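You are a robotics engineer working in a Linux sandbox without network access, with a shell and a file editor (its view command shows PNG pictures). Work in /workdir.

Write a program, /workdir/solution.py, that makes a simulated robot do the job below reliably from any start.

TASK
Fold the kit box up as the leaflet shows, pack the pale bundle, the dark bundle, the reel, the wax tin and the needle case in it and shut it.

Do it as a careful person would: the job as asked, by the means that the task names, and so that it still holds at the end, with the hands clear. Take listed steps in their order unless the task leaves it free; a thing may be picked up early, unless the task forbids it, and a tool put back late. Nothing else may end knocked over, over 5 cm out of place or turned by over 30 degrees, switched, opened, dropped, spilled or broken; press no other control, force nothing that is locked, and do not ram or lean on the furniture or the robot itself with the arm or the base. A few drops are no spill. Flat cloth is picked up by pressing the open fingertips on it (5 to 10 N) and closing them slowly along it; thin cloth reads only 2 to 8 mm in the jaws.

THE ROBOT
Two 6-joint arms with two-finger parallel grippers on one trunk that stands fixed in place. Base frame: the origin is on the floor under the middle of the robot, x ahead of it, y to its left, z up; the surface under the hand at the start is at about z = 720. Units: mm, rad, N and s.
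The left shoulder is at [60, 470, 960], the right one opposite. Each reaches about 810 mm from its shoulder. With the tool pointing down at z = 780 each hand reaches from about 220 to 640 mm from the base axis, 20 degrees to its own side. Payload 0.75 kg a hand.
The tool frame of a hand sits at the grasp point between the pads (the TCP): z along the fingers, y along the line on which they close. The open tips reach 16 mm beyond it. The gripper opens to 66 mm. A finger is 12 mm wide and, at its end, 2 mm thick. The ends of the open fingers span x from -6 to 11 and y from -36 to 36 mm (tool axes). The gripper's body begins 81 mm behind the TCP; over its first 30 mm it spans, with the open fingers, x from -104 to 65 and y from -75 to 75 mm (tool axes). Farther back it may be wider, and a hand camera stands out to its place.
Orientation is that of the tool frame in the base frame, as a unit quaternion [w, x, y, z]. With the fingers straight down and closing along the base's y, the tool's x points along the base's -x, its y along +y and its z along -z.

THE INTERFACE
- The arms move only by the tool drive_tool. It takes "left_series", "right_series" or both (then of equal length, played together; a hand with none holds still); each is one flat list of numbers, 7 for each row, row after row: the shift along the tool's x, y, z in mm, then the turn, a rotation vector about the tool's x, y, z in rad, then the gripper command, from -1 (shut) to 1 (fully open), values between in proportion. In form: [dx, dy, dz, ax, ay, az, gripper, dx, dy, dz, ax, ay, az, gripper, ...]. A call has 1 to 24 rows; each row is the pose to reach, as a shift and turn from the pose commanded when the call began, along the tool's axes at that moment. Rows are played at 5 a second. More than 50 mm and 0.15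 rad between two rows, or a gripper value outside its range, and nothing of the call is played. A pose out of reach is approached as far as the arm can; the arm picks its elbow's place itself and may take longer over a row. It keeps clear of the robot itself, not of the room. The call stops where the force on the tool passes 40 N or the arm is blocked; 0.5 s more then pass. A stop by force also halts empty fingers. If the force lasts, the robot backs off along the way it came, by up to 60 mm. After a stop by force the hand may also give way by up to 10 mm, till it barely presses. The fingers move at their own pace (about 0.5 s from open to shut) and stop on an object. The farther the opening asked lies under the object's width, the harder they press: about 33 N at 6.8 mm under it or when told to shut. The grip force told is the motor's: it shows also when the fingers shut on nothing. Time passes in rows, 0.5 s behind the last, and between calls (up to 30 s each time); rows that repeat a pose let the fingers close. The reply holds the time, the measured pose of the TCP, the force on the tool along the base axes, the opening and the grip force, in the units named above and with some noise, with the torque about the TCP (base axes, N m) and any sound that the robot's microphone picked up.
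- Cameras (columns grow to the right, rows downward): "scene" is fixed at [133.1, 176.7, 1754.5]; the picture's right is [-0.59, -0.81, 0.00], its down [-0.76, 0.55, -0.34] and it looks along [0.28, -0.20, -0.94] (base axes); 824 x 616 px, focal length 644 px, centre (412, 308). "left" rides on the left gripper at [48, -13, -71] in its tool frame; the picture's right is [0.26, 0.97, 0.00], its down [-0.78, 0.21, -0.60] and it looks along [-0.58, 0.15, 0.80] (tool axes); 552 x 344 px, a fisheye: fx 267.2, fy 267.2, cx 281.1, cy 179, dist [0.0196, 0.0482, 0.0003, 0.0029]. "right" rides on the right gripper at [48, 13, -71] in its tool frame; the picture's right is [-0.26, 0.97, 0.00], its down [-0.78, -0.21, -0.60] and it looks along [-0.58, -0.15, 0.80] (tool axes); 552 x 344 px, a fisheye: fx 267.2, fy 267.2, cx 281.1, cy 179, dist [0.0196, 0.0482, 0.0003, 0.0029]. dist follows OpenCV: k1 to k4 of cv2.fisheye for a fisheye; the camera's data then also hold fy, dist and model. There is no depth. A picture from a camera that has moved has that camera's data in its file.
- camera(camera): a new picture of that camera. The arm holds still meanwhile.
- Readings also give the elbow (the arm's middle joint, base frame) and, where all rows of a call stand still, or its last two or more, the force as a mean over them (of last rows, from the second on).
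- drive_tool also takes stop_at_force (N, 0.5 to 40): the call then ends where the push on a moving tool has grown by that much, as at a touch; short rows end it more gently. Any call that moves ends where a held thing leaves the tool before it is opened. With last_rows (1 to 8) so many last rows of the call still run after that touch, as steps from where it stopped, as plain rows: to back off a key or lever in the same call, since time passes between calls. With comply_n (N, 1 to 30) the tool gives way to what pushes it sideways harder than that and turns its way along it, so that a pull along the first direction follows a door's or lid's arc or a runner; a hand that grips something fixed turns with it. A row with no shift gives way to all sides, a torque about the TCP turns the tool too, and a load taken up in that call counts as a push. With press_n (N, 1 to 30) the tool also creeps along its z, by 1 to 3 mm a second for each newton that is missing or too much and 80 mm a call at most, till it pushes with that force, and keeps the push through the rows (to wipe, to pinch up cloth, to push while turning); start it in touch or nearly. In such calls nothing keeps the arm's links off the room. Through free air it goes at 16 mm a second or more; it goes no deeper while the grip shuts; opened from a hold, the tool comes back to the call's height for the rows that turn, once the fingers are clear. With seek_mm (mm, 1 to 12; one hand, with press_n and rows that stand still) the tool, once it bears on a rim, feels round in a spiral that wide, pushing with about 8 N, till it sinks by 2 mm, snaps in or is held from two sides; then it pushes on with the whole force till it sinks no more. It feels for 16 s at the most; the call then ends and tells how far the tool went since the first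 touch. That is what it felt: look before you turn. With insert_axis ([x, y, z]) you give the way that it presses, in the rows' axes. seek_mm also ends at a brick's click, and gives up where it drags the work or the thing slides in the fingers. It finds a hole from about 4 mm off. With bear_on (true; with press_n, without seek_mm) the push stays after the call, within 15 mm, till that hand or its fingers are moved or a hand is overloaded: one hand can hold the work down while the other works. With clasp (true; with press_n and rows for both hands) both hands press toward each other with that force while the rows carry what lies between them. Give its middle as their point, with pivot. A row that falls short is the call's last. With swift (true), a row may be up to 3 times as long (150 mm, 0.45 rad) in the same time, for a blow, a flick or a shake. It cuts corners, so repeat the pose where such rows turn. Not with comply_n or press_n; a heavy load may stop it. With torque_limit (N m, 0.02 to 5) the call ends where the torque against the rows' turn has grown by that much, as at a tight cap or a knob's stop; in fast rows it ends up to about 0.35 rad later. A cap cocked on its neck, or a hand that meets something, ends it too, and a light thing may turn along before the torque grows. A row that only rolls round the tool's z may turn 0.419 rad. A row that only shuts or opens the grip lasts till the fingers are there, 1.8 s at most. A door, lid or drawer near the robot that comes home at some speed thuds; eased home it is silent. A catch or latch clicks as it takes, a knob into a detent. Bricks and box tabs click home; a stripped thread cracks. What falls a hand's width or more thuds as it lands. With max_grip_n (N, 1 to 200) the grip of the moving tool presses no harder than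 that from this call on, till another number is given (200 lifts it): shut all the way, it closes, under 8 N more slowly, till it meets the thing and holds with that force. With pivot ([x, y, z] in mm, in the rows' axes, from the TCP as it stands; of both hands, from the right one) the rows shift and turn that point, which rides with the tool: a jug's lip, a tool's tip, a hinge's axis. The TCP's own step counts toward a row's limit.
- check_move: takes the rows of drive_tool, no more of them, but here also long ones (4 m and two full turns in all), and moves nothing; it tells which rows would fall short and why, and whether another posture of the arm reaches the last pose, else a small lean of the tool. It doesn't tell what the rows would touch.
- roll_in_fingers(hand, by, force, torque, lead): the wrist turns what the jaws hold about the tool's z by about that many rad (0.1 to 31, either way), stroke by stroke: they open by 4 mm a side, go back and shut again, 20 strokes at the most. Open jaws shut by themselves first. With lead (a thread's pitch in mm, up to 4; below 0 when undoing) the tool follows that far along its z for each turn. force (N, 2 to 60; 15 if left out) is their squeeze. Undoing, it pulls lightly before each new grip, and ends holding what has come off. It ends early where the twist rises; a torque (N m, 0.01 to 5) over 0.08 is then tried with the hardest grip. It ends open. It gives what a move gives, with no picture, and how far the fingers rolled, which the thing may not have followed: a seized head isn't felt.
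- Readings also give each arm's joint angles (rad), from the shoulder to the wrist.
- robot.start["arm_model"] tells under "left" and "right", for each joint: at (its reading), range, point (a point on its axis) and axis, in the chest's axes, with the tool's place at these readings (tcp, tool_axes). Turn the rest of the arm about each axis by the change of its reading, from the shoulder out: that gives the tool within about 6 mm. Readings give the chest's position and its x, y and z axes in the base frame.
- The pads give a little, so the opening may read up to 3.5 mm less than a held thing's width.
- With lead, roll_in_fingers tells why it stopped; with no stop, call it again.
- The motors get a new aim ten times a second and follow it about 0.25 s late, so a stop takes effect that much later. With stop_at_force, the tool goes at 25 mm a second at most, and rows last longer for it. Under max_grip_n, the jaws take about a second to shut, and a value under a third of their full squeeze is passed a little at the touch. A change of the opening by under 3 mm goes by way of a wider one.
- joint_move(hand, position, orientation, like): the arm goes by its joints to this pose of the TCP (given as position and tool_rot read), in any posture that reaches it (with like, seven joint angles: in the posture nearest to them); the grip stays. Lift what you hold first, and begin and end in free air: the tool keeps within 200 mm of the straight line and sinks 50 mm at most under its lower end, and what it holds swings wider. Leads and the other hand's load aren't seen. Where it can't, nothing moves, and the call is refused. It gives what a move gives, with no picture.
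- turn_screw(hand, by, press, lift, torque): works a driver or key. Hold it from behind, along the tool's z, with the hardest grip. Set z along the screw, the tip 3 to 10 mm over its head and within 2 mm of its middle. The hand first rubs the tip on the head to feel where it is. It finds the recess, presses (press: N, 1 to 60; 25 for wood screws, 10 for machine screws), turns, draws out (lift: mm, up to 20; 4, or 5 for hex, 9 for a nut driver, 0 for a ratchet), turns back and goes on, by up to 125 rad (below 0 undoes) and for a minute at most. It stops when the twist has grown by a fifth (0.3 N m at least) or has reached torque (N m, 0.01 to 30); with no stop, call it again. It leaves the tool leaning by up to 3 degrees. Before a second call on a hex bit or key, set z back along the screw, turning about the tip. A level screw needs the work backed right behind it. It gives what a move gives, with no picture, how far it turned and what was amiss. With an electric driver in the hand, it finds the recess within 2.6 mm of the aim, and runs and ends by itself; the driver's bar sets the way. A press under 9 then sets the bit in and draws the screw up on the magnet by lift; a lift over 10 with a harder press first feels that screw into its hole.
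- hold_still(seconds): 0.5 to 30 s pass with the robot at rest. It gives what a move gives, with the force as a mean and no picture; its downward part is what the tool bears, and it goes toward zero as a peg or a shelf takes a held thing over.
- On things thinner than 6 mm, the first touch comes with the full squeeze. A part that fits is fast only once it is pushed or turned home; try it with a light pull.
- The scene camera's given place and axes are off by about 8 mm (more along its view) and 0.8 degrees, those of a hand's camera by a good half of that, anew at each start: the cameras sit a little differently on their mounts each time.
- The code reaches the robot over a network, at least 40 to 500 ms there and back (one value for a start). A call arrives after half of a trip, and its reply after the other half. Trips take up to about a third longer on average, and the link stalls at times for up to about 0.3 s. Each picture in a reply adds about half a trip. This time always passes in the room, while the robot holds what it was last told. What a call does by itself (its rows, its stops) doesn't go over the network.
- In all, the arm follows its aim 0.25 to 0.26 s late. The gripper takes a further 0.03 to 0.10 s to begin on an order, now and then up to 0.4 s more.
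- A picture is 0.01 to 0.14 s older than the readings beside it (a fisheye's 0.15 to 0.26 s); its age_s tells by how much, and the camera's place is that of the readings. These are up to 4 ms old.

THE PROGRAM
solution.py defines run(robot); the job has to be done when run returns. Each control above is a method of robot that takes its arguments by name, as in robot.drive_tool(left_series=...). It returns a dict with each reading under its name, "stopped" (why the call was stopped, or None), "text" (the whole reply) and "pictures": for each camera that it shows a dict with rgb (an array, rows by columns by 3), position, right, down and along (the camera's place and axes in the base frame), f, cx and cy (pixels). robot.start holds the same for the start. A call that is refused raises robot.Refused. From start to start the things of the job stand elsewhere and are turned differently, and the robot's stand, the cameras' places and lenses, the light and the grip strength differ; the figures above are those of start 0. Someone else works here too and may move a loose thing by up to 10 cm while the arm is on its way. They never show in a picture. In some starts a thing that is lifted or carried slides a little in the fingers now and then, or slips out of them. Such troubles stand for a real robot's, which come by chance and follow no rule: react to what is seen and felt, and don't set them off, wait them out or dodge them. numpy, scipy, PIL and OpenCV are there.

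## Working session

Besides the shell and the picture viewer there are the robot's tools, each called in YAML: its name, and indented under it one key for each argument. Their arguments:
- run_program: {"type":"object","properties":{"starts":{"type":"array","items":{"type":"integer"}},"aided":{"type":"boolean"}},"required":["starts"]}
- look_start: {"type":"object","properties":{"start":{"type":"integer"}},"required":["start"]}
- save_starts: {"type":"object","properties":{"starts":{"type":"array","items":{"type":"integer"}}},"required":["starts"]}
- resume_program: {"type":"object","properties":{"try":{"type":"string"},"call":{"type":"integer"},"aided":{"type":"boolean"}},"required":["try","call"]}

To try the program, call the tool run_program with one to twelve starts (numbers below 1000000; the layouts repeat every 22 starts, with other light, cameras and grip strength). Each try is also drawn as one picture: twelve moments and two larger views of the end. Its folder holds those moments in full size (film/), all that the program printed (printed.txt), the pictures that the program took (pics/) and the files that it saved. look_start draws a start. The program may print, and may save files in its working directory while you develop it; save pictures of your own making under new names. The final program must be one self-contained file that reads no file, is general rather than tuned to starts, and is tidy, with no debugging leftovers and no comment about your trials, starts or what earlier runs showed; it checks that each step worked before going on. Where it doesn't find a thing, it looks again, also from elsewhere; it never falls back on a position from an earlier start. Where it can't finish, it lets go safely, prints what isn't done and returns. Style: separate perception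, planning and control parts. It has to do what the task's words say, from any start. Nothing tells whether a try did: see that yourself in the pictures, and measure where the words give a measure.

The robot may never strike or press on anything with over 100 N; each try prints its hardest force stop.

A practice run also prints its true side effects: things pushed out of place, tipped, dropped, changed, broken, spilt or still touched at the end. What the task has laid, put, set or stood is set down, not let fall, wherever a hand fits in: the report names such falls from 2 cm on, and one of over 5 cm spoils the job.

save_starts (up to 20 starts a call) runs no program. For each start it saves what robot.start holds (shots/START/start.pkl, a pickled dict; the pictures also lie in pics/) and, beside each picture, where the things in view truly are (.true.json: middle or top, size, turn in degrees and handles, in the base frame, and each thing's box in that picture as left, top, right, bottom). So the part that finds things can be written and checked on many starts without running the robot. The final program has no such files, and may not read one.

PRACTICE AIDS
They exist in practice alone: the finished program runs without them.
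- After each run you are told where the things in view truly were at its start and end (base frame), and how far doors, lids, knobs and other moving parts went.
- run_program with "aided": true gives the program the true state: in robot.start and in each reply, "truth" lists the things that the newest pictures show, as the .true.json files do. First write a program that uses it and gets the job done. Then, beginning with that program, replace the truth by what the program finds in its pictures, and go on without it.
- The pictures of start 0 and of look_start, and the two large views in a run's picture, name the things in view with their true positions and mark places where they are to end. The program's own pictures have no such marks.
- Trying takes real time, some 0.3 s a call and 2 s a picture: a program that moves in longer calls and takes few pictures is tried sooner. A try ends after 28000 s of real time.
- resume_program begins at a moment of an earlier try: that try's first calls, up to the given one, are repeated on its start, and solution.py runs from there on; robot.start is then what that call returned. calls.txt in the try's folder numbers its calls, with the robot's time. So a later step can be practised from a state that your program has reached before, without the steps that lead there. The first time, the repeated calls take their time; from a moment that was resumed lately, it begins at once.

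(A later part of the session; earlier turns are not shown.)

```bash
cd /workdir; cat src/70_control* src/75_eyes*
```

```text
# ======================================================================================
# Control: driving the arms
# ======================================================================================

Aim = namedtuple("Aim", "joints opening push")


class Drive:
    """One arm's commands. Its joints sag and stick, so each command leads the angles that are wanted."""

    SAG = np.radians(vec(0, 0.142, 0.12, 0, 0, 0))
    FRICTION = np.radians(vec(0.1, 0.3, 0.48, 0.2, 0.25, 0.22))
    LOAD_FRICTION = np.radians(vec(0, 0.075, 0, 0, 0, 0))
    STIFFNESS = vec(60, 300, 300, 40, 50, 30)

    def __init__(self, arm, joints):
        self.arm = arm
        self.aim = Aim(joints, OPEN, NO_PUSH)
        self.command, self.known = None, False
        self.sense = np.zeros(6)
        self.trim = np.zeros((2, 6))

    def advance(self, goal):
        """The believed tool pose to command so that the arm comes to the next aim."""
        self.sense = np.clip(self.sense + (goal.joints - self.aim.joints) / np.radians(0.03), -1, 1)
        self.aim = goal
        frames = self.arm.links(goal.joints)
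        weight = self.arm.weight(frames)
        lead = (0.85 * self.sense * (self.FRICTION + self.LOAD_FRICTION * abs(weight)) - self.SAG * weight
                + (self.trim[1] * (1 + self.sense) + self.trim[0] * (1 - self.sense)) / 2
                + self.arm.torques(frames, carry(frames[-1], TIP), goal.push) / self.STIFFNESS)
        return self.arm.links(goal.joints + lead)[-1]

    def lose_track(self, joints, tool):
        """After a stop the command lies about where the tool is."""
        self.aim, self.command, self.known = Aim(joints, self.aim.opening, NO_PUSH), tool, False

    def learn(self, joints, gain):
        """Take up what a free move fell short by."""
        short = self.aim.joints - joints
        self.trim = np.clip(self.trim + gain * short * np.array([self.sense < -0.9, self.sense > 0.9]), -0.012, 0.012)


class Rig:
    """Both arms, moved in the room's true coordinates."""

    def __init__(self, robot):
        self.robot, self.reply, self.room, self.clicks = robot, robot.start, Room(), 0
        self.arms = {hand: Arm(hand, robot.start) for hand in HANDS}
        self.drives = {hand: Drive(arm, arm.solve(reported_pose(self.reply, hand))) for hand, arm in self.arms.items()}

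    def joints(self, hand):
        return self.arms[hand].solve(reported_pose(self.reply, hand), self.drives[hand].aim.joints)

    def tool(self, hand):
        """Where the tool is."""
        return self.arms[hand].true_tool(self.joints(hand))

    def goal(self, hand):
        """Where the tool was last sent."""
        return self.arms[hand].true_tool(self.drives[hand].aim.joints)

    def lag(self, hand):
        return carry(self.tool(hand), TIP) - carry(self.goal(hand), TIP)

    def width(self, hand):
        return self.reply[hand + "_grip_width"]

    def anchor(self, hand):
        """Make the commanded pose known: rows are relative to it, and a stop changes it."""
        drive = self.drives[hand]
        command = drive.advance(drive.aim._replace(joints=self.joints(hand), push=NO_PUSH))
        x, y, z, w = Rotation.from_matrix(command[:3, :3]).as_quat().tolist()
        try:
            self.reply = self.robot.joint_move(hand=hand, position=command[:3, 3].tolist(), orientation=[w, x, y, z],
                                               like=list(self.reply[hand + "_joint angles"]))
        except self.robot.Refused:
            return
        drive.command, drive.known = command, True

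    def play(self, aims, **options):
        """Play each hand's aims, five a second."""
        rows = self._commands(aims)
        for first in range(0, len(rows), 24):
            series, before = {hand + "_series": [] for hand in aims}, {hand: self.drives[hand].command for hand in aims}
            for hand in aims:
                drive, origin = self.drives[hand], inverse(before[hand])
                for drive.command, opening in (row[hand] for row in rows[first:first + 24]):
                    step, grip = origin @ drive.command, np.clip(2 * opening / OPEN - 1, -1, 1)
                    series[hand + "_series"] += np.r_[step[:3, 3], rotation_vector(step[:3, :3]), grip].tolist()
            try:
                self.reply = self.robot.drive_tool(**series, **options)
            except self.robot.Refused as refusal:
                for hand in aims:
                    self.drives[hand].lose_track(self.joints(hand), before[hand])
                raise Setback(f"a move was refused: {refusal}")
            self.clicks += self.reply["text"].count("click")
            if self.reply["stopped"] or "short by" in self.reply["text"]:
                for hand in aims:
                    self.drives[hand].lose_track(self.joints(hand), reported_pose(self.reply, hand))
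                raise Setback(f"a move was cut short: {self.reply['stopped'] or 'out of reach'}")

    def _commands(self, aims):
        """Each row's commanded pose and opening for each hand; rows that would step too far are split."""
        last, rows = {hand: self.drives[hand].command for hand in aims}, []
        for k in range(max(len(series) for series in aims.values())):
            goals = {hand: series[min(k, len(series) - 1)] for hand, series in aims.items()}
            steps = {hand: inverse(last[hand]) @ self.drives[hand].advance(goal) for hand, goal in goals.items()}
            parts = 1 + int(max(max(np.linalg.norm(step[:3, 3]) / 47, np.linalg.norm(rotation_vector(step[:3, :3])) / 0.14)
                                for step in steps.values()))
            rows += [{hand: (last[hand] @ part_of(steps[hand], (part + 1) / parts), goals[hand].opening) for hand in aims}
                     for part in range(parts)]
            last = {hand: rows[-1][hand][0] for hand in aims}
        return rows

    def line(self, hand, *steps):
        """Aims along straight lines through the steps."""
        arm, aims = self.arms[hand], [self.drives[hand].aim]
        for step in steps:
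            last = aims[-1]
            previous = arm.true_tool(last.joints)
            start, shift = carry(previous, TIP), carry(step.tool, TIP) - carry(previous, TIP)
            rotation = rotation_vector(previous[:3, :3].T @ step.tool[:3, :3])
            opening = last.opening if step.opening is None else step.opening
            count = 1 + int(max(np.linalg.norm(shift) / step.pace, np.linalg.norm(rotation) / min(0.11, step.pace / 60),
                                np.linalg.norm(step.push - last.push) / 9))
            for share in np.arange(1, count + 1) / count:
                axes = previous[:3, :3] @ spin(rotation * share)
                aims.append(Aim(arm.joints_for(pose(axes, start + shift * share - axes @ TIP), aims[-1].joints),
                                last.opening + (opening - last.opening) * share,
                                last.push + (step.push - last.push) * share))
        return aims[1:]

    def swing(self, hand, postures, opening):
        """Aims along straight lines in joint space."""
        arm, joints = self.arms[hand], [self.drives[hand].aim.joints]
        for posture in postures:
            tools = [arm.links(q)[-1] for q in np.linspace(joints[-1], posture, 13)]
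            steps = [inverse(a) @ b for a, b in zip(tools, tools[1:])]
            rows = max(max(np.linalg.norm(step[:3, 3]) / 32, np.linalg.norm(rotation_vector(step[:3, :3])) / 0.1)
                       for step in steps)
            joints += list(np.linspace(joints[-1], posture, int(12 * rows) + 2)[1:])
        return [Aim(q, opening, NO_PUSH) for q in joints[1:]]

    def move(self, hand, *steps, **options):
        self.play({hand: self.line(hand, *steps)}, **options)

    def accept(self, hand):
        """Take where a hand has got to as where it was sent."""
        self.drives[hand].aim = self.drives[hand].aim._replace(joints=self.joints(hand))

    def body(self, hand):
        last = self.drives[hand].aim
        return self.arms[hand].body(last.joints, last.opening)

    def travel(self, hand, posture, opening=None):
        """Go through free air to a posture."""
        if not self.drives[hand].known:
            self.anchor(hand)
        last = self.drives[hand].aim
        opening = last.opening if opening is None else opening
        if abs(posture - last.joints).max() > 1e-3 or opening != last.opening:
            route = plan_route(self.arms[hand], last.joints, posture, opening, self.room, self.body(other(hand)))
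            self.play({hand: self.swing(hand, route, opening)})

    def approach(self, hand, tool, opening, height=70.0, gap=8.0):
        """Come from above to hover `gap` mm over a pose."""
        self.travel(hand, self.arms[hand].joints_for(raised(tool, height)), opening)
        self.move(hand, Step(raised(tool, gap), pace=16))
        self.settle(hand)

    def rise(self, hand, height=70.0):
        self.move(hand, Step(raised(self.tool(hand), 6), pace=6), Step(raised(self.tool(hand), height)))

    def retire(self, hand):
        self.travel(hand, resting_posture(self.arms[hand]))

    def settle(self, hand, within=0.7):
        """Bring a free hand to where it was sent."""
        drive = self.drives[hand]
        for _ in range(4):
            if np.linalg.norm(self.lag(hand)) < within:
                break
            goal, joints = drive.aim, self.joints(hand)
            drive.learn(joints, 0.6)
            drive.aim = goal._replace(joints=joints)
            self.play({hand: [goal, goal]})

    def look(self, camera):
        if camera in HANDS:
            self.play({camera: [self.drives[camera].aim] * 2})
        return View(camera, self.robot.camera(camera=camera)["pictures"][camera])

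    def withdraw(self):
        """After a setback: set down what is held, let go of the card and take both hands away."""
        for hand in sorted(HANDS, key=lambda hand: self.drives[hand].known):
            if self.width(hand) > 14 and self.reply[hand + "_finger_force"] > 10:
                self._set_down(hand)
            tool, opening = self.tool(hand), min(self.width(hand) + 12, OPEN)
            if tool[2, 3] < TABLE + 130:
                self.accept(hand)
                self.move(hand, *[Step(raised(tool, 2), opening=opening)] * 3, Step(raised(backed(tool, 25), 15), pace=8),
                          Step(raised(backed(tool, 25), TABLE + 130 - tool[2, 3])))
        for hand in sorted(HANDS, key=lambda hand: -self.tool(hand)[2, 3]):
            self.retire(hand)

    def _set_down(self, hand):
        self.accept(hand)
        tool = self.tool(hand)
        for drop in np.arange(6, tool[2, 3] - TABLE - 16, 6):
            self.move(hand, Step(raised(tool, -drop), pace=6))
            if self.lag(hand)[2] > 8:
                break
# ======================================================================================
# Control: looking
# ======================================================================================

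def front_hand(box):
    return "right" if abs(wrap(box.place[2])) < 90 else "left"


class Eyes:
    """Takes the pictures, and keeps what is known of the room up to date."""

    def __init__(self, rig):
        self.rig, self.room = rig, rig.room
        self.cameras = {**rig.arms, "scene": SceneCamera()}
        self.overviews, self.searched, self.random = [], None, np.random.default_rng(1)

    def shoot(self, camera):
        """A picture, and the true pose of the camera that took it."""
        view = self.rig.look(camera)
        return view, self.cameras[camera].true_camera(view.reported)[0]

    def shoot_from(self, hand, posture):
        self.rig.travel(hand, posture, OPEN)
        return self.shoot(hand)

    def tour(self, hand):
        """Pictures of the table on a hand's side."""
        for posture in search_postures(self.rig.arms[hand], self.room, 4, self.random):
            yield self.shoot_from(hand, posture)

    def find_card(self):
        """Look for the flat card from above and, failing that, with the hands."""
        for shot in itertools.chain([self.shoot("scene")], *map(self.tour, HANDS)):
            place, share = find_card(*shot)
            if share > 0.4:
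                self.room.box = Box(place)
                self.room.leaflet = find_leaflet(leaflet_foot(*shot)) or self.room.leaflet
                return shot[0]
        raise Setback("the flat card was not found")

    def calibrate(self):
        """Find the flat card, and from pictures of it the errors of the arms and cameras."""
        rig = self.rig
        for camera in self.cameras.values():
            camera.errors[:] = 0
        first = self.find_card()
        box = self.room.box
        calibration = Calibration(self.cameras, box)
        calibration.add(first)
        for hand, arm in rig.arms.items():
            rig.retire(other(hand))
            view, eye = self.shoot_from(hand, survey_posture(arm, self.room, hand == front_hand(box)))
            calibration.add(view, find_card(view, eye, box.place[2] + np.arange(-10, 11, 2))[0])
            for posture in calibration_postures(arm, box, rig.joints(hand)):
                rig.travel(hand, posture)
                rig.drives[hand].learn(rig.joints(hand), 0.3)
                calibration.add(rig.look(hand))
            rig.retire(hand)
        calibration.add(rig.look("scene"))
        good = calibration.finish()
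        if min(good[hand] for hand in HANDS) < 9:
            raise Setback("the pictures of the flat card do not agree")
        self.room.leaflet = find_leaflet(leaflet_foot(*self.shoot("scene"))) or self.room.leaflet

    def survey(self, panels):
        """Look the card over with both hands, after these panels were worked on."""
        shots = []
        for hand, arm in self.rig.arms.items():
            shots.append(self.shoot_from(hand, survey_posture(arm, self.room, hand == front_hand(self.room.box))))
            self.rig.retire(hand)
        self.see_card(shots + [self.shoot("scene")], panels)

    def glance(self, hand, panels):
        """Look at these panels from where the hand is."""
        self.see_card([self.shoot(hand)], panels)

    def search(self):
        """Look for the things all over the table."""
        self.overviews = []
        for hand in HANDS:
            self.overviews += self.tour(hand)
            self.rig.retire(hand)
        self.overviews.append(self.shoot("scene"))
        self.see_things(self.overviews)
        self.searched = self.room.box.folded({}), list(self.room.things.values())

    def inspect(self, hand, name):
        """Look at a thing from where the hand is."""
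        if not self.see_thing(self.shoot(hand), name):
            del self.room.things[name]
            raise Setback(f"the {name} is not where it was")

    def is_bare(self, points):
        """Where the search showed bare table, or only the card and the things."""
        box, things = self.searched
        bare = (box.distance(points.reshape(-1, 3)) < 8).reshape(points.shape[:-1])
        for thing in things:
            bare |= thing.beside(points) < 16
        for view, eye in self.overviews:
            (light, tint, shown), (mat_light, mat_tint) = colours_at(view, eye, points), mat_colour(view, eye)
            bare |= shown & (abs(tint - mat_tint) < 0.05) & (abs(np.log((light + 1) / mat_light)) < 0.3)
        return bare
```

```bash
cd /workdir; cat src/80_fold*
```

```text
# ======================================================================================
# Control: folding
# ======================================================================================

class Folder:
    """Works the card with both hands: mostly one holds it down while the other folds."""

    HOLD, DRAG, CATCHES = 22.0, 12.0, 5

    def __init__(self, rig, eyes):
        self.rig, self.eyes, self.room = rig, eyes, rig.room
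        self.front_hand = front_hand(self.box)
        self.lid_hand = other(self.front_hand)

    @property
    def box(self):
        return self.room.box

    def sparing_all(self, but=()):
        return self.room.sparing(name for name in self.box.standing() if name not in but)

    def on_card(self, hand, xs, ys):
        return [step for x in xs for y in ys for step in pressing_poses(self.rig.arms[hand], self.box.point(x, y, THICK))]

    def press(self, hand, step, force):
        """Come down to a step, shut the fingers and stand them on the card."""
        rig = self.rig
        rig.approach(hand, step.tool, step.opening)
        if step.opening:
            rig.move(hand, Step(raised(step.tool, 4), pace=4), *[Step(raised(step.tool, 4), opening=0.0)] * 4)
        rig.move(hand, Step(step.tool, -2 * EZ, pace=4), Step(step.tool, -9 * EZ))
        rig.accept(hand)
        rig.move(hand, Step(raised(rig.tool(hand), -0.3), -force * EZ))

    def drag(self, place):
        """Slide the card over the table under a finger of each hand."""
        rig, hands, room = self.rig, (self.front_hand, self.lid_hand), self.sparing_all()
        start, change = self.box.place.copy(), place_change(self.box.place, place)
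        spots = (15 if self.box.standing() else -40), (200 if self.box.folds["back"] < 5 else 60)
        for hand, y in zip(hands, spots):
            arm = rig.arms[hand]
            holds = [step for step in self.on_card(hand, [0], [y])
                     if arm.margin(arm.joints_for(on_table(place) @ inverse(on_table(start)) @ step.tool)) > 0.05]
            self.press(hand, easiest_step(arm, room, holds or self.on_card(hand, [0], [y]), rig.body(other(hand))), self.DRAG)
        count, aims = 2 + int((np.linalg.norm(change[:2]) + 3.5 * abs(change[2])) / 10), {}
        for hand in hands:
            held = inverse(on_table(start)) @ rig.goal(hand)
            tools = [on_table(start + change * share) @ held for share in np.linspace(0, 1, count)]
            aims[hand] = [Aim(rig.arms[hand].joints_for(b), 0.0, 4 * unit(carry(b, TIP) - carry(a, TIP)) - self.DRAG * EZ)
                          for a, b in zip(tools, tools[1:])]
        self.box.place[:] = place
        rig.play(aims)
        for _ in range(4):
            lags = {hand: rig.lag(hand) * (1, 1, 0) for hand in hands}
            if max(np.linalg.norm(lag) for lag in lags.values()) < 5:
                break
            rig.play({hand: [rig.drives[hand].aim._replace(push=rig.drives[hand].aim.push - 0.3 * lag)] * 2
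                      for hand, lag in lags.items()})
        rig.play({hand: rig.line(hand, Step(raised(rig.tool(hand), 6), pace=6), Step(raised(rig.tool(hand), 70)))
                  for hand in hands})
        for hand in hands:
            rig.retire(hand)

    def stroke(self, hand, *steps):
        """Move one hand while the other, which holds the card down, leans against its push."""
        aims, held = self.rig.line(hand, *steps), self.rig.drives[other(hand)].aim
        counter = [held._replace(push=-0.5 * goal.push * (1, 1, 0) - self.HOLD * EZ) for goal in aims]
        self.rig.play({hand: aims, other(hand): counter})

    def follow(self, hand, steps, stages):
        """Play a stroke in stages, pushing harder or less hard by how far the hand trails or leads."""
        correction = np.zeros(3)
        for stage in np.array_split(np.arange(len(steps)), min(stages, len(steps))):
            self.stroke(hand, *[steps[k]._replace(push=steps[k].push + correction) for k in stage])
            correction = np.clip(correction - vec(0.25, 0.25, 0.8) * self.rig.lag(hand), vec(-4, -4, -8), 4)

    def team_up(self, hand, plan, holds, panels):
        """Bring one hand over the start of its stroke on these panels and the other to one of the holds; gives the style."""
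        rig, arm, holder = self.rig, self.rig.arms[hand], self.rig.arms[other(hand)]
        room = self.sparing_all(panels)
        style = easiest(arm, room, plan)
        for _ in range(2):
            steps = plan(style)
            swept = stroke_body(arm, steps + [steps[-1]._replace(tool=raised(steps[-1].tool, 60))])
            hold = easiest_step(holder, room, holds, swept)
            style = easiest(arm, room, plan, STYLES, stroke_body(holder, [hold._replace(opening=0.0)]))
        self.press(other(hand), hold, self.HOLD)
        rig.approach(hand, plan(style)[0].tool, plan(style)[0].opening)
        return style

    def let_go(self, hand, opening=None):
        rig, holder = self.rig, other(hand)
        rig.rise(hand, 60)
        rig.retire(hand)
        if opening:
            rig.move(holder, *[Step(raised(rig.tool(holder), 2), opening=opening)] * 3)
        rig.rise(holder, 70)
        rig.retire(holder)

    def catch_edge(self, hand, style, crease, edge, steps):
        """Slide the outer pad over the table against an edge that lies flat, and carry that along the steps."""
        rig, touch = self.rig, hook_step(style, crease, edge, 0, 0)
        rig.move(hand, hook_step(style, crease, edge, 6, 0, -4 * EZ), hook_step(style, crease, edge, 6, 0, -11 * EZ))
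        for shove in (8, 10, 12, 14, 16):
            rig.accept(hand)
            self.stroke(hand, Step(shifted(rig.tool(hand), -1.5 * crease.out), -shove * crease.out - 6 * EZ))
            if (rig.tool(hand) - touch.tool)[:3, 3] @ crease.out < 1.0:
                break
        offset = carry(rig.tool(hand), TIP) - carry(touch.tool, TIP)
        rig.accept(hand)
        self.stroke(hand, *[step._replace(tool=shifted(step.tool, offset)) for step in steps])
        self.stroke(hand, Step(raised(rig.goal(hand), 5), pace=12), hook_step(style, crease, edge, 10, 30)._replace(pace=12))

    def sweep(self, hand, name, angle, holds, offset=0.0, wait=0.0):
        """Lift a panel by its edge, `offset` along the card from its middle, and carry it over to this angle."""
        def crease():
            hinge = Crease(self.box, name)
            hinge.origin = hinge.origin + self.box.way(0, offset)
            return hinge

        def hook(style):
            edge = crease().at(crease().rest, crease().reach)
            return hook_step(style, crease(), edge, 6, max(2, edge[2] - TABLE - 14))

        family = [name] + [ear for ear in EARS if PANELS[ear].parent == name]
        style = self.team_up(hand, lambda style: [hook(style)] + [sweep_step(style, crease(), value) for value in (70, 110, angle)],
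                             holds, family)
        for _ in range(self.CATCHES):
            if (flat := crease()).rest < 10:
                self.catch_edge(hand, style, flat, flat.at(flat.rest, flat.reach), lift_steps(style, flat, PRELOAD))
                self.eyes.glance(hand, [name])
        if (lifted := crease()).rest >= 10:
            self.rig.move(hand, hook(style))
            self.follow(hand, [sweep_step(style, lifted, value) for value in [*np.linspace(lifted.rest, angle, 12), *[angle] * 3]], 5)
            if wait:
                self.rig.robot.hold_still(seconds=wait)
            self.box.folds[name] = lifted.rest = lifted.rest_after(angle)
            back = [sweep_step(style, lifted, value) for value in np.linspace(angle, lifted.rest - 10, 5)[1:]]
            self.stroke(hand, *[step._replace(pace=10) for step in back[:-1]], back[-1]._replace(push=NO_PUSH))
        self.let_go(hand)

    def fold_side(self, name):
        again = self.box.folds[name] > 60
        holds = self.on_card(self.lid_hand, (-45 * name[1], -20 * name[1]), (15, 45))
        self.sweep(self.front_hand, name, 158 if again else 154, holds, -30, 12 * again)

    def fold_wing(self, name):
        holds = self.on_card(self.front_hand, (-25 * name[1], -50 * name[1]), [190])
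        self.sweep(self.lid_hand, name, 163, holds, -15, 10 * (self.box.folds[name] > 60))

    def fold_flap(self):
        """The flap is folded only so far that it will spring against the front wall and hold the lid shut."""
        self.sweep(self.lid_hand, "flap", 103, self.on_card(self.front_hand, [0], (160, 185)))

    def fold_ear(self, name):
        """One hand clamps the side wall, the other folds its ear."""
        side, back = PANELS[name].parent, name[0] == "back ear"
        hand, clamped = self.lid_hand if back else self.front_hand, self.box.folded({side: CLAMPED})
        holds = [step for y in (0, 14, 28) for step in clamping_poses(
            Crease(self.box, side), self.box.point(side[1] * SIDE_X, -y if back else y, THICK))]
        touched = [side, name] + [ear for ear in EARS if PANELS[ear].parent == side and abs(self.box.folds[ear]) < 12]
        style = self.team_up(hand, lambda style: sum(ear_steps(style, clamped, name, 160)[:2], []), holds, touched)
        circle, squeeze, retreat = ear_steps(style, clamped, name, 160)
        self.follow(hand, circle, 3)
        self.box.folds[name] = 90.0
        self.stroke(hand, *squeeze, squeeze[-1])
        self.stroke(hand, *retreat)
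        self.let_go(hand, 44.0)

    def raise_front(self):
        hand, crease = self.front_hand, Crease(self.box, "front")
        style = self.team_up(hand, lambda style: [hook_step(style, crease, self.box.edge(FRONT), 6, 2)]
                             + front_rise_steps(style, self.box), self.on_card(self.lid_hand, [0], (0, 25)), FRONT + EARS[:2])
        for _ in range(self.CATCHES):
            if self.box.edge(FRONT)[2] < TABLE + 10:
                self.catch_edge(hand, style, Crease(self.box, "front"), self.box.edge(FRONT), front_lift_steps(style, self.box))
                self.eyes.glance(hand, FRONT)
        if (edge := self.box.edge(FRONT))[2] >= TABLE + 10:
            height = max(2, edge[2] - TABLE - 16)
            self.rig.move(hand, hook_step(style, crease, edge, 10, height + 25), hook_step(style, crease, edge, 6, height))
            steps = front_rise_steps(style, self.box)
            self.follow(hand, steps, 3)
            self.box.folds.update(zip(FRONT, (45.0, 12.0, 3.0)))
            self.stroke(hand, *[step._replace(push=NO_PUSH) for step in steps[-2::-1]], steps[0]._replace(push=NO_PUSH))
        self.let_go(hand)

    def roll_over(self):
        """Roll the inner wall over the front ears and push its tabs to their slots."""
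        rig, hand, box = self.rig, self.front_hand, self.box
        style = self.team_up(hand, lambda style: roll_up_steps(style, box) + roll_down_steps(style, box, 40),
                             self.on_card(other(hand), [0], (45, 60)), FRONT + EARS[:2] + [("tab", s) for s in SIGNS])
        self.follow(hand, roll_up_steps(style, box), 3)
        radius = 39.5 + rig.lag(hand) @ box.way(0, sind(66), cosd(66))
        self.follow(hand, roll_down_steps(style, box, radius), 6)
        for step in roll_home_steps(style, box):
            self.stroke(hand, step, step)
        box.folds.update(dict.fromkeys(FRONT, 89.0))
        rig.accept(hand)
        self.stroke(hand, Step(shifted(rig.tool(hand), box.way(0, 8)), pace=3))
        self.let_go(hand)

    def seat_tabs(self):
        """Press on the ridge till the tabs click home."""
        rig, hand = self.rig, self.front_hand
        self.press(hand, easiest_step(rig.arms[hand], self.room, ridge_poses(self.box)), 12)
        for force in (18, 24):
            rig.move(hand, *[Step(rig.goal(hand), -force * EZ)] * 2)
        rig.rise(hand)
        rig.retire(hand)

    def lift_lid(self):
        """Crease the back wall, so that the lid stays off the table."""
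        rig, hand = self.rig, self.lid_hand
        style = self.team_up(hand, lambda style: flap_steps(style, self.box), self.on_card(self.front_hand, [0], (-40, -20, 0)),
                             ["flap"] + BACK + WINGS)
        over, around, grip, *steps = flap_steps(style, self.box)
        rig.move(hand, over, around, *[grip] * 4)
        self.follow(hand, steps, 3)
        self.box.folds.update(back=18.0, lid=1.0)
        self.stroke(hand, *steps[-2:-5:-1])
        self.stroke(hand, *[steps[-4]._replace(opening=50.0)] * 3)
        self.let_go(hand)

    def shut_lid(self):
        """One hand brings the lid over; the other holds the box, then guides the flap in behind the front wall."""
        rig, hand, holder, box = self.rig, self.lid_hand, self.front_hand, self.box
        arm, helper = rig.arms[hand], rig.arms[holder]

        def plan(style):
            return raising_steps(style, box) + [lid_step(style, box, (90, 80))]

        style = easiest(arm, self.room, plan, SHUTTING_STYLES)
        for _ in range(2):
            tuck = easiest_step(helper, self.room, tucking_poses(box), stroke_body(arm, plan(style)[-1:]))
            style = easiest(arm, self.room, plan, SHUTTING_STYLES, stroke_body(helper, [tuck]))
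        hold = max(ridge_poses(box, 40), key=lambda step: np.trace(step.tool[:3, :3].T @ tuck.tool[:3, :3]))
        steps = raising_steps(style, box)
        self.press(holder, hold, 18)
        rig.approach(hand, shifted(steps[0].tool, box.way(0, 50)), 0.0, 30, 0)
        rig.move(hand, *steps)
        rig.move(holder, Step(shifted(rig.tool(holder), box.way(0, -3, 6)), pace=6), Step(shifted(hold.tool, box.way(0, -45, 10))))
        rig.move(hand, lid_step(style, box, (90, 62)), lid_step(style, box, (90, 70)))
        self._tuck_flap(style, tuck.tool)
        for lid, force in ((85, 5), (90, 6), (90, 12)):
            rig.move(hand, *[lid_step(style, box, (90, lid), force)] * 2)
        box.folds.update(back=89.0, lid=92.0, flap=87.0)
        rig.move(hand, Step(raised(lid_step(style, box, (90, 90)).tool, 12), pace=4))
        rig.rise(hand, 70)
        rig.retire(hand)
        rig.retire(holder)

    def _tuck_flap(self, style, tuck):
        rig, hand, holder, box = self.rig, self.lid_hand, self.front_hand, self.box
        rig.move(holder, Step(shifted(tuck, box.way(0, -42, 4))))
        rig.settle(holder)
        extra = 0.0
        for gap, force in ((24, 1), (16, 2), (8, 3), (0, 4), (0, 4)):
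            rig.play({hand: rig.line(hand, lid_step(style, box, (90, 70), 1.5 + force)),
                      holder: rig.line(holder, Step(shifted(tuck, box.way(0, -gap, 4)), box.way(0, force + extra), pace=5))})
            extra = np.clip(extra - 0.15 * rig.lag(holder) @ box.way(0, 1), 0, 3)
        rig.move(holder, Step(tuck, box.way(0, 4 + extra / 2, -10), pace=3))
        for lid in (75, 80):
            rig.move(hand, lid_step(style, box, (90, lid), 5))
        rig.move(holder, Step(shifted(rig.tool(holder), box.way(0, -6, 5)), pace=5), Step(shifted(rig.tool(holder), box.way(0, -70, 30))))
```

```bash
cd /workdir; cat src/85_pack* src/90_job* dev/x.py dev/e20.py mk.sh
```

```text
# ======================================================================================
# Control: moving the things
# ======================================================================================

class Packer:
    """Takes things up and sets them down."""

    def __init__(self, rig, eyes):
        self.rig, self.eyes, self.room = rig, eyes, rig.room
        self.parked = set()

    def park(self, name):
        """Put a thing out of the way and within easy reach."""
        hand = hand_for(self.room.things[name])
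        self.move(hand, name, lambda thing: parking_places(self.rig.arms[hand], self.room, thing, self.eyes.is_bare))
        self.parked.add(name)

    def pack(self, name):
        """Put a thing in the box; one that is awkward to reach is first brought nearer."""
        thing = self.room.things[name]
        hand = hand_for(thing)
        if name not in self.parked and plan_transfer(self.rig.arms[hand], self.room, thing, packing_places(self.room, thing)).ease < -2:
            self.park(name)
        self.parked.discard(name)
        self.move(hand, name, lambda thing: packing_places(self.room, thing))

    def move(self, hand, name, goals):
        rig = self.rig
        transfer = self._come_over(hand, name, goals)
        take, put = transfer.start.frame() @ transfer.hold, transfer.goal.frame() @ transfer.hold
        steps = carrying_steps(rig.arms[hand], self.room, transfer)
        rig.move(hand, Step(backed(take, 34), opening=min(transfer.width + 24, OPEN), pace=16))
        rig.settle(hand)
        rig.move(hand, Step(take, pace=8))
        rig.settle(hand, 1.5)
        del self.room.things[name]
        rig.move(hand, *[Step(take, opening=0.0)] * 5)
        self._check_grip(hand, transfer)
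        rig.move(hand, Step(raised(take, 8), pace=8), *steps, Step(raised(put, 32), pace=10))
        self._check_grip(hand, transfer)
        rig.settle(hand)
        rig.move(hand, Step(raised(put, 6), pace=7), Step(put, -3 * EZ, pace=3))
        rig.move(hand, *[Step(put, opening=transfer.width + 6)] * 4)
        self.room.things[name] = transfer.goal
        rig.move(hand, Step(raised(put, 30), pace=8), Step(raised(put, 62)), Step(raised(backed(put, 40), 62), opening=OPEN))
        self.eyes.inspect(hand, name)
        rig.retire(hand)

    def _come_over(self, hand, name, goals):
        """Hover over a thing till it is seen where it was expected; gives the plan for moving it."""
        rig, arm = self.rig, self.rig.arms[hand]
        for _ in range(4):
            thing = self.room.things[name]
            transfer = plan_transfer(arm, self.room, thing, goals(thing))
            if transfer.ease < -25:
                raise Setback(f"the {name} is out of reach")
            rig.travel(hand, arm.joints_for(backed(transfer.start.frame() @ transfer.hold, 75)), OPEN)
            self.eyes.inspect(hand, name)
            seen = self.room.things[name]
            moved = np.r_[seen.place[:2] - thing.place[:2], 0 if seen.round else wrap(seen.place[2] - thing.place[2], 180)]
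            if abs(moved).max() < 12:
                start = Thing(name, transfer.start.place + moved, seen.base)
                return transfer._replace(start=start, change=transfer.change - moved)
        raise Setback(f"the {name} does not stay in one place")

    def _check_grip(self, hand, transfer):
        if not -6 < self.rig.width(hand) - transfer.width < 4:
            raise Setback(f"the {transfer.start.name} is not in the jaws")
# ======================================================================================
# The job: look, do the first step that is not done, and look again
# ======================================================================================

Task = namedtuple("Task", "name act panels tries", defaults=((), 4))


class Job:
    def __init__(self, robot):
        self.rig = Rig(robot)
        self.room, self.eyes = self.rig.room, Eyes(self.rig)
        self.packer, self.folder = Packer(self.rig, self.eyes), None
        self.tries = Counter()

    def run(self):
        while task := next(self.open_tasks(), None):
            if self.tries[task.name] >= task.tries:
                raise Trouble(task.name)
            self.tries[task.name] += 1
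            self.attempt(task.name, task.act)
            if task.panels and not any(self.attempt("look at the card", self.eyes.survey, task.panels) for _ in range(3)):
                raise Trouble("find the card again")

    def attempt(self, name, act, *arguments):
        try:
            act(*arguments)
            return True
        except Setback as setback:
            print(f"Setback ({name}): {setback}")
            self.withdraw()
            return False

    def withdraw(self):
        for _ in range(4):
            try:
                return self.rig.withdraw()
            except Setback:
                continue
        raise Trouble("take the hands away")

    def prepare(self):
        for hand in HANDS:
            self.rig.retire(hand)
        self.eyes.calibrate()
        self.folder = Folder(self.rig, self.eyes)

    def open_tasks(self):
        """What is still to do, in order; only the first of these is ever taken up."""
        if not self.folder:
            yield Task("find the flat card", self.prepare, tries=3)
        if missing := [name for name in KINDS if name not in self.room.things]:
            yield Task(f"find the {missing[0]}", self.eyes.search, tries=6)
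        box, folder = self.room.box, self.folder
        if not box.latched():
            yield from self.make_room(work_places(box)[0])
            yield from self.fold_walls()
        if self.rig.clicks < 2 and self.tries["seat the tabs"] < 2:
            yield Task("seat the tabs", folder.seat_tabs, FRONT)
        if box.folds["back"] < 10 or not self.tries["raise the back wall"]:
            yield from self.make_room(work_places(box)[1])
            yield from self.fold_lid()
        for name, thing in ((name, self.room.things[name]) for name in KINDS):
            if not is_packed(box, thing):
                yield Task(f"pack the {name}", lambda: self.packer.pack(name), tries=6)
        if box.folds["back"] < 80 or box.folds["back"] + box.folds["lid"] < 175 or box.folds["flap"] < 75:
            yield Task("shut the lid", folder.shut_lid, BACK + ["flap"])

    def make_room(self, place):
        box = self.room.box
        for name, thing in self.room.things.items():
            if spare_room(box, thing.footprint()).min() < 0:
                yield Task(f"put the {name} aside", lambda: self.packer.park(name))
        change = place_change(box.place, place)
        if np.linalg.norm(change[:2]) > 25 or abs(change[2]) > 8:
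            yield Task("bring the card within reach", lambda: self.folder.drag(place), ["floor"], 8)

    def fold_walls(self):
        folds, folder = self.room.box.folds, self.folder
        for side in SIDES:
            ears = [ear for ear in EARS if PANELS[ear].parent == side]
            if folds[side] < 83 and max(folds[ear] for ear in ears) < 40:
                yield Task(f"fold side {side[1]:+}", lambda: folder.fold_side(side), [side] + ears)
        for ear in EARS:
            if folds[ear] < 75:
                yield Task(f"fold {ear[0]} {ear[1]:+}", lambda: folder.fold_ear(ear), [ear])
        if folds["front"] < 30:
            yield Task("raise the front wall", folder.raise_front, FRONT)
        yield Task("roll the front wall over", folder.roll_over, FRONT)

    def fold_lid(self):
        folds, folder = self.room.box.folds, self.folder
        for wing in WINGS:
            if folds[wing] < 84:
                yield Task(f"fold wing {wing[1]:+}", lambda: folder.fold_wing(wing), [wing])
        if folds["flap"] < 40:
            yield Task("fold the flap", folder.fold_flap, ["flap"])
        yield Task("raise the back wall", folder.lift_lid, BACK)


def run(robot):
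    job = Job(robot)
    try:
        job.run()
        print("The box is folded, packed and shut.")
    except Trouble as trouble:
        print(f"Not done: could not {trouble}; the steps after that are left undone.")
# ---- experiment helpers ----
import pickle, time, os, glob, sys, traceback
np.set_printoptions(precision=1,suppress=True,linewidth=200)
LOG=open('log.txt','w')
def log(*a):
    print(*a,file=LOG);LOG.flush()
FLAT={'left back ear':(-107.1,111.8),'back wall':(0,112.2),'left side':(-107.2,0),'front wall':(0,-112.2),'wall top':(0,-141.2),'inner wall':(0,-169.6),'right front ear':(107.1,-112.3),'left lid wing':(-96.9,222.7),'lid':(0,219.3),'left front ear':(-107.1,-112.3),'right back ear':(107.1,111.8),'right lid wing':(96.9,222.7),'lid flap':(0,321.6),'right side':(107.2,0),'':(0,0)}
NAMES={'left side':('side',-1),'right side':('side',1),'front wall':'front','wall top':'ridge','inner wall':'inner','back wall':'back','lid':'lid','lid flap':'flap','left front ear':('front ear',-1),'right front ear':('front ear',1),'left back ear':('back ear',-1),'right back ear':('back ear',1),'left lid wing':('wing',-1),'right lid wing':('wing',1),'':'floor'}
def truthfolds(T):
    F={NAMES[n[8:]]:t['now'] for n,t in T.items() if n.startswith('kit box') and 'now' in t}
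    if 'back' not in F and 'kit box lid' in T and 'kit box' in T:
        p=Box((*T['kit box']['centre'][:2],T['kit box']['yaw'])).local(T['kit box lid']['pivot']);F['back']=float(np.degrees(np.arctan2(p[2]-1,p[1]-WALL_Y)))
    return F
def truthbox(T,old=None):
    "Box from a truth dict (true frame); folds not listed are kept from old"
    folds=dict(old.folds) if old else {};new=truthfolds(T);folds.update(new)
    F=Box((0,0,0),folds).frames();a=[];b=[];seen=set(new)|{'floor'}
    for n,t in T.items():
        if n.startswith('kit box') and n[8:] in FLAT:
            p=k=NAMES[n[8:]];ok=True
            while p: ok&=p in seen or abs(folds.get(p,0))<1;p=PANELS[p].parent
            if ok: a.append(carry(F[k],vec(*FLAT[n[8:]],1.25))[:2]);b.append(t['centre'][:2])
    if len(a)<4: return Box(vec(*T['kit box']['centre'][:2],T['kit box']['yaw']),folds) if 'kit box' in T else Box((np.nan,)*3,folds)
    a=np.array(a);b=np.array(b);a0=a-a.mean(0);b0=b-b.mean(0)
    y=np.degrees(np.arctan2((a0[:,0]*b0[:,1]-a0[:,1]*b0[:,0]).sum(),(a0*b0).sum()))
    return Box(np.r_[b.mean(0)-turn(EZ,y)[:2,:2]@a.mean(0),y],folds)
def short(k): return k if isinstance(k,str) else ''.join(w[0] for w in k[0].split())+'LR'[k[1]>0]
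def folds(b,only=None): return ' '.join(f'{short(k)}={v:.0f}' for k,v in b.folds.items() if (abs(v)>1.5 if only is None else abs(v-only.folds[k])>2))
class D: offset=np.eye(4);true=None;job=None;VISION=();PEEK=();n=0
def tocal(p): return np.r_[carry(D.offset,vec(*p[:2],0))[:2],p[2]+np.degrees(rotation_vector(D.offset[:3,:3])[2])]
def union(shots): return {t['name']:t for v,_ in shots for t in v.truth}
def truththing(T,n):
    t=T[n];return Thing(n,tocal((*t['centre'][:2],t['yaw']+(90 if 'bundle' in n else 0))),max(0.,t['foot_top_z'][0]-TABLE))
class Spy:
    def __init__(s,r): s.r=r;s.count=0;s.start=r.start;s.Refused=r.Refused
    def __getattr__(s,n):
        f=getattr(s.r,n)
        def g(**k):
            s.count+=1
            try: s.last=r=f(**k)
            except s.Refused as e: log('   !! refused',s.count,n,str(e)[:200]);raise
            odd=[l for l in r['text'].split('\n') if l and not l.startswith(('stops so far','time','left_','right_','chest','left joints','right joints'))]
            if odd and n!='camera': log('   !!',s.count,n,str(odd)[:200])
            return r
        return g
_look=Rig.look
def look(s,c):
    v=_look(s,c);v.truth=s.robot.last.get('truth',[]);v.number=s.robot.count;return v
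Rig.look=look
def record(kind,eyes,shots,what,**more):
    r=eyes.room
    with open('looks.pkl','ab') as f: pickle.dump(dict(kind=kind,what=what,shots=[(v.number,v.camera,e) for v,e in shots],box=(r.box.place.copy(),dict(r.box.folds)),things={n:(t.place.copy(),t.base) for n,t in r.things.items()},T=union(shots),offset=D.offset,task=D.task,mounts={h:a.true_mount() for h,a in eyes.rig.arms.items()},**more),f)
_calibrate=Eyes.calibrate
def calibrate(s):
    _calibrate(s);T=union([s.shoot('scene')])
    if 'kit box' in T: t=truthbox(T);D.offset=on_table(s.room.box.place)@inverse(on_table(t.place));D.true=Box(s.room.box.place);log('cal',s.room.box.place,t.place)
    log('leaflet',s.room.leaflet.frame[:2,3],round(s.room.leaflet.width))
Eyes.calibrate=calibrate
_finish=Calibration.finish
def finish(s):
    g=_finish(s);log('good',[int(v) for v in g.values()],*[c.errors for c in s.cameras.values()]);return g
Calibration.finish=finish
_see={n:getattr(Eyes,n,None) for n in('see_card','see_things','see_thing')}
def see_card(s,shots,panels,*a):
    T=union(shots);box=s.room.box;t=None
    if T:
        t=truthbox(T,Box(box.place,{**D.true.folds,**{p:box.folds[p] for p in panels}}));t.place=box.place.copy() if np.isnan(t.place[0]) else tocal(t.place);D.true=t
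    record('card',s,shots,panels,true=t and (t.place,t.folds));old=Box(box.place,box.folds)
    if 'card' in D.VISION: _see['see_card'](s,shots,panels,*a)
    else: box.place[:]=t.place;box.folds.update(t.folds)
    log('##' if len(shots)>1 else '  glance','t=%d'%s.rig.reply['time'],'#%d'%s.rig.robot.count,box.place,folds(box) if len(shots)>1 else folds(box,old),*(['| TRUE',place_change(box.place,t.place),folds(t,box)] if t and 'card' in D.VISION else []))
def tell_things(s,T,names):
    for n in names:
        t=s.room.things.get(n);u=truththing(T,n) if n in T else None
        log('  thing',n,t and t.place,t and t.base,*(['| TRUE',place_change(t.place,u.place) if t else u.place] if u and 'things' in D.VISION else []),*(['tilt',T[n]['tilt']] if u and T[n]['tilt'] else []),*(['local',s.room.box.local(vec(*t.place[:2],0))[:2]] if t and t.base else []))
def see_things(s,shots):
    T=union(shots);record('things',s,shots,None)
    if 'things' in D.VISION: _see['see_things'](s,shots)
    else: s.room.things.update({n:truththing(T,n) for n in KINDS if n in T})
    tell_things(s,T,KINDS)
def see_thing(s,shot,n):
    T=union([shot]);record('thing',s,[shot],n)
    if 'things' in D.VISION: ok=_see['see_thing'](s,shot,n)
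    elif ok:=n in T: s.room.things[n]=truththing(T,n)
    tell_things(s,T,[n]);return ok
Eyes.see_card,Eyes.see_things,Eyes.see_thing=see_card,see_things,see_thing
def callers():
    f=sys._getframe(2);out=[]
    while f: out.append(f.f_code.co_name);f=f.f_back
    return out
_play=Rig.play
def play(s,aims,**o):
    _play(s,aims,**o);c=callers()
    if set(c)&{'travel','settle','look','rise','approach'} or not s.room.box: return
    tag=next(n for n in c if n not in('move','stroke','follow') or n=='move' and c.count('move')==1 and c[0]!='move') if c.count('move')<2 else 'carry'
    if 'pack' in c or 'park' in c: tag='carry'
    h=next(iter(aims)) if tag!='_tuck_flap' else list(aims)[-1];F=on_table(s.room.box.place);o=other(h);end=''
    if tag in D.PEEK:
        T={t['name']:t for k in(HANDS if tag in('shut_lid','_tuck_flap') else (h,)) for t in s.robot.camera(camera=k).get('truth',[])};b=s.room.box
        end=' '.join(f'{short(k)}={v:.0f}' for k,v in truthfolds(T).items() if abs(v-b.folds[k])>2)
        if k:=T.get('kit box'):
            d=place_change(b.place,tocal((*k['centre'][:2],k['yaw'])));end+=(f" tilt {k['tilt']}" if k['tilt'] else '')+(f' moved {d}' if abs(d).max()>3 else '')
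    log(f'    {tag[:10]:10s}',h[0],carry(inverse(F),carry(s.tool(h),TIP)),'lag',s.lag(h)@F[:3,:3],'F',(np.array(s.reply[h+'_ft_force'])@F[:3,:3]).round().astype(int),'w',s.width(h),*(['| H',s.lag(o)@F[:3,:3]] if s.drives[o].aim.push[2]<-1 else []),'#%d'%s.robot.count,end)
Rig.play=play
_team=Folder.team_up
def team_up(s,h,*a):
    st=_team(s,h,*a);t=s.rig.goal(other(h));log('   ',h,st,'holder lean',np.degrees(np.arccos(-t[2,2])).round(),s.box.local(carry(t,TIP)));return st
Folder.team_up=team_up
_over=Packer._come_over
def come_over(s,h,n,g):
    t=_over(s,h,n,g);log('   ',h,'ease %.0f'%t.ease,'lean %.0f'%np.degrees(np.arccos(-t.hold[2,2])),'width',t.width,t.start.place,'->',t.goal.place);return t
Packer._come_over=come_over
def save(job):
    rig=job.rig;r=rig.room;D.n+=1
    st=dict(errors={c:a.errors for c,a in job.eyes.cameras.items()},drives={h:{**d.__dict__,'arm':None,'aim':tuple(d.aim)} for h,d in rig.drives.items()},
        reply={k:v for k,v in rig.reply.items() if k not in('pictures','truth')},start={k:v for k,v in D.first.items() if k!='truth'},calls=rig.robot.count,offset=D.offset,box=r.box and r.box.__dict__,true=D.true and D.true.__dict__,
        things={n:(t.place,t.base) for n,t in r.things.items()},leaflet=r.leaflet.__dict__,tries=dict(job.tries),clicks=rig.clicks,parked=job.packer.parked,task=D.task,ready=bool(job.folder),
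        searched=job.eyes.searched and (job.eyes.searched[0].__dict__,[(t.name,t.place,t.base) for t in job.eyes.searched[1]]),
        overviews=[(v.camera,{**v.lens},e) for v,e in job.eyes.overviews] if job.eyes.overviews is not getattr(D,'saved',None) else None)
    D.saved=job.eyes.overviews
    st['start']['pictures']={c:{**p,'rgb':None} for c,p in st['start']['pictures'].items()}
    pickle.dump(st,open('st_%04d.pkl'%rig.robot.count,'wb'))
def restore(st,robot,folder):
    robot=Spy(robot);D.first=robot.start=st['start'];job=Job(robot);rig=job.rig;r=rig.room
    rig.reply=st['reply'];robot.count=st['calls'];D.offset=st['offset'];r.box=Box(**st['box']);D.true=st['true'] and Box(**st['true']);r.leaflet.__dict__.update(st['leaflet'])
    r.things.update({n:Thing(n,*v) for n,v in st['things'].items()});job.tries.update(st['tries']);rig.clicks=st['clicks'];job.packer.parked=st['parked'];job.folder=Folder(rig,job.eyes)
    for c,a in job.eyes.cameras.items(): a.errors=st['errors'][c]
    for h in HANDS: d=rig.drives[h];d.__dict__.update(st['drives'][h]);d.arm=rig.arms[h];d.aim=Aim(*d.aim)
    for f in sorted(glob.glob(folder+'/st_*.pkl')):
        if int(f[-8:-4])<=st['calls'] and (o:=pickle.load(open(f,'rb'))['overviews']): job.eyes.overviews=[(View(k,p),e) for k,p,e in o]
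    job.eyes.searched=st['searched'] and (Box(**st['searched'][0]),[Thing(*t) for t in st['searched'][1]])
    return job
def resume(robot,path):
    f=glob.glob('/workdir/runs/'+path+'.pkl')[0];st=pickle.load(open(f,'rb'));log('resumed',f,st['reply']['time'],robot.start['time']);job=restore(st,robot,os.path.dirname(f))
    job.tries[st['task'] if 'task' in st else max(st['tries'],key=list(st['tries']).index)]-=1;return job
_attempt=Job.attempt
def attempt(s,name,act,*a):
    if not a: D.task=name;save(s);log('==',name,s.tries[name],'t=%d'%s.rig.reply['time'],'#%d'%s.rig.robot.count)
    if name==getattr(D,'STOP',None): raise Trouble('stop')
    return _attempt(s,name,act,*a)
Job.attempt=attempt
_print=print
def print(*a,**k):
    _print(*a,**k)
    if not k and LOG is not sys.stdout: log('>>',*a)
def go(job):
    try: job.run();log('DONE t=%d'%job.rig.reply['time'])
    except Trouble as t: log('TROUBLE',t)
    except Exception: log('CRASH',traceback.format_exc())
def fresh(robot): D.first=robot.start;return Job(Spy(robot))
def run(robot):
    D.PEEK=('roll_over','shut_lid','_tuck_flap','fold_ear','lift_lid')
    go(fresh(robot))
#!/bin/bash
# mk.sh experiment [state.pkl]
cd /workdir
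{ for f in src/*.py; do cat $f; echo; echo; done; cat dev/x.py
if [ -n "$2" ]; then python3 -c "
import sys,base64,zlib
print('import base64,zlib;STATE=pickle.loads(zlib.decompress(base64.b64decode(%r)))'%base64.b64encode(zlib.compress(open(sys.argv[1],'rb').read())))" $2; fi
for e in ${1//,/ }; do cat dev/$e.py; done; } > solution.py
python3 -m py_compile solution.py
```

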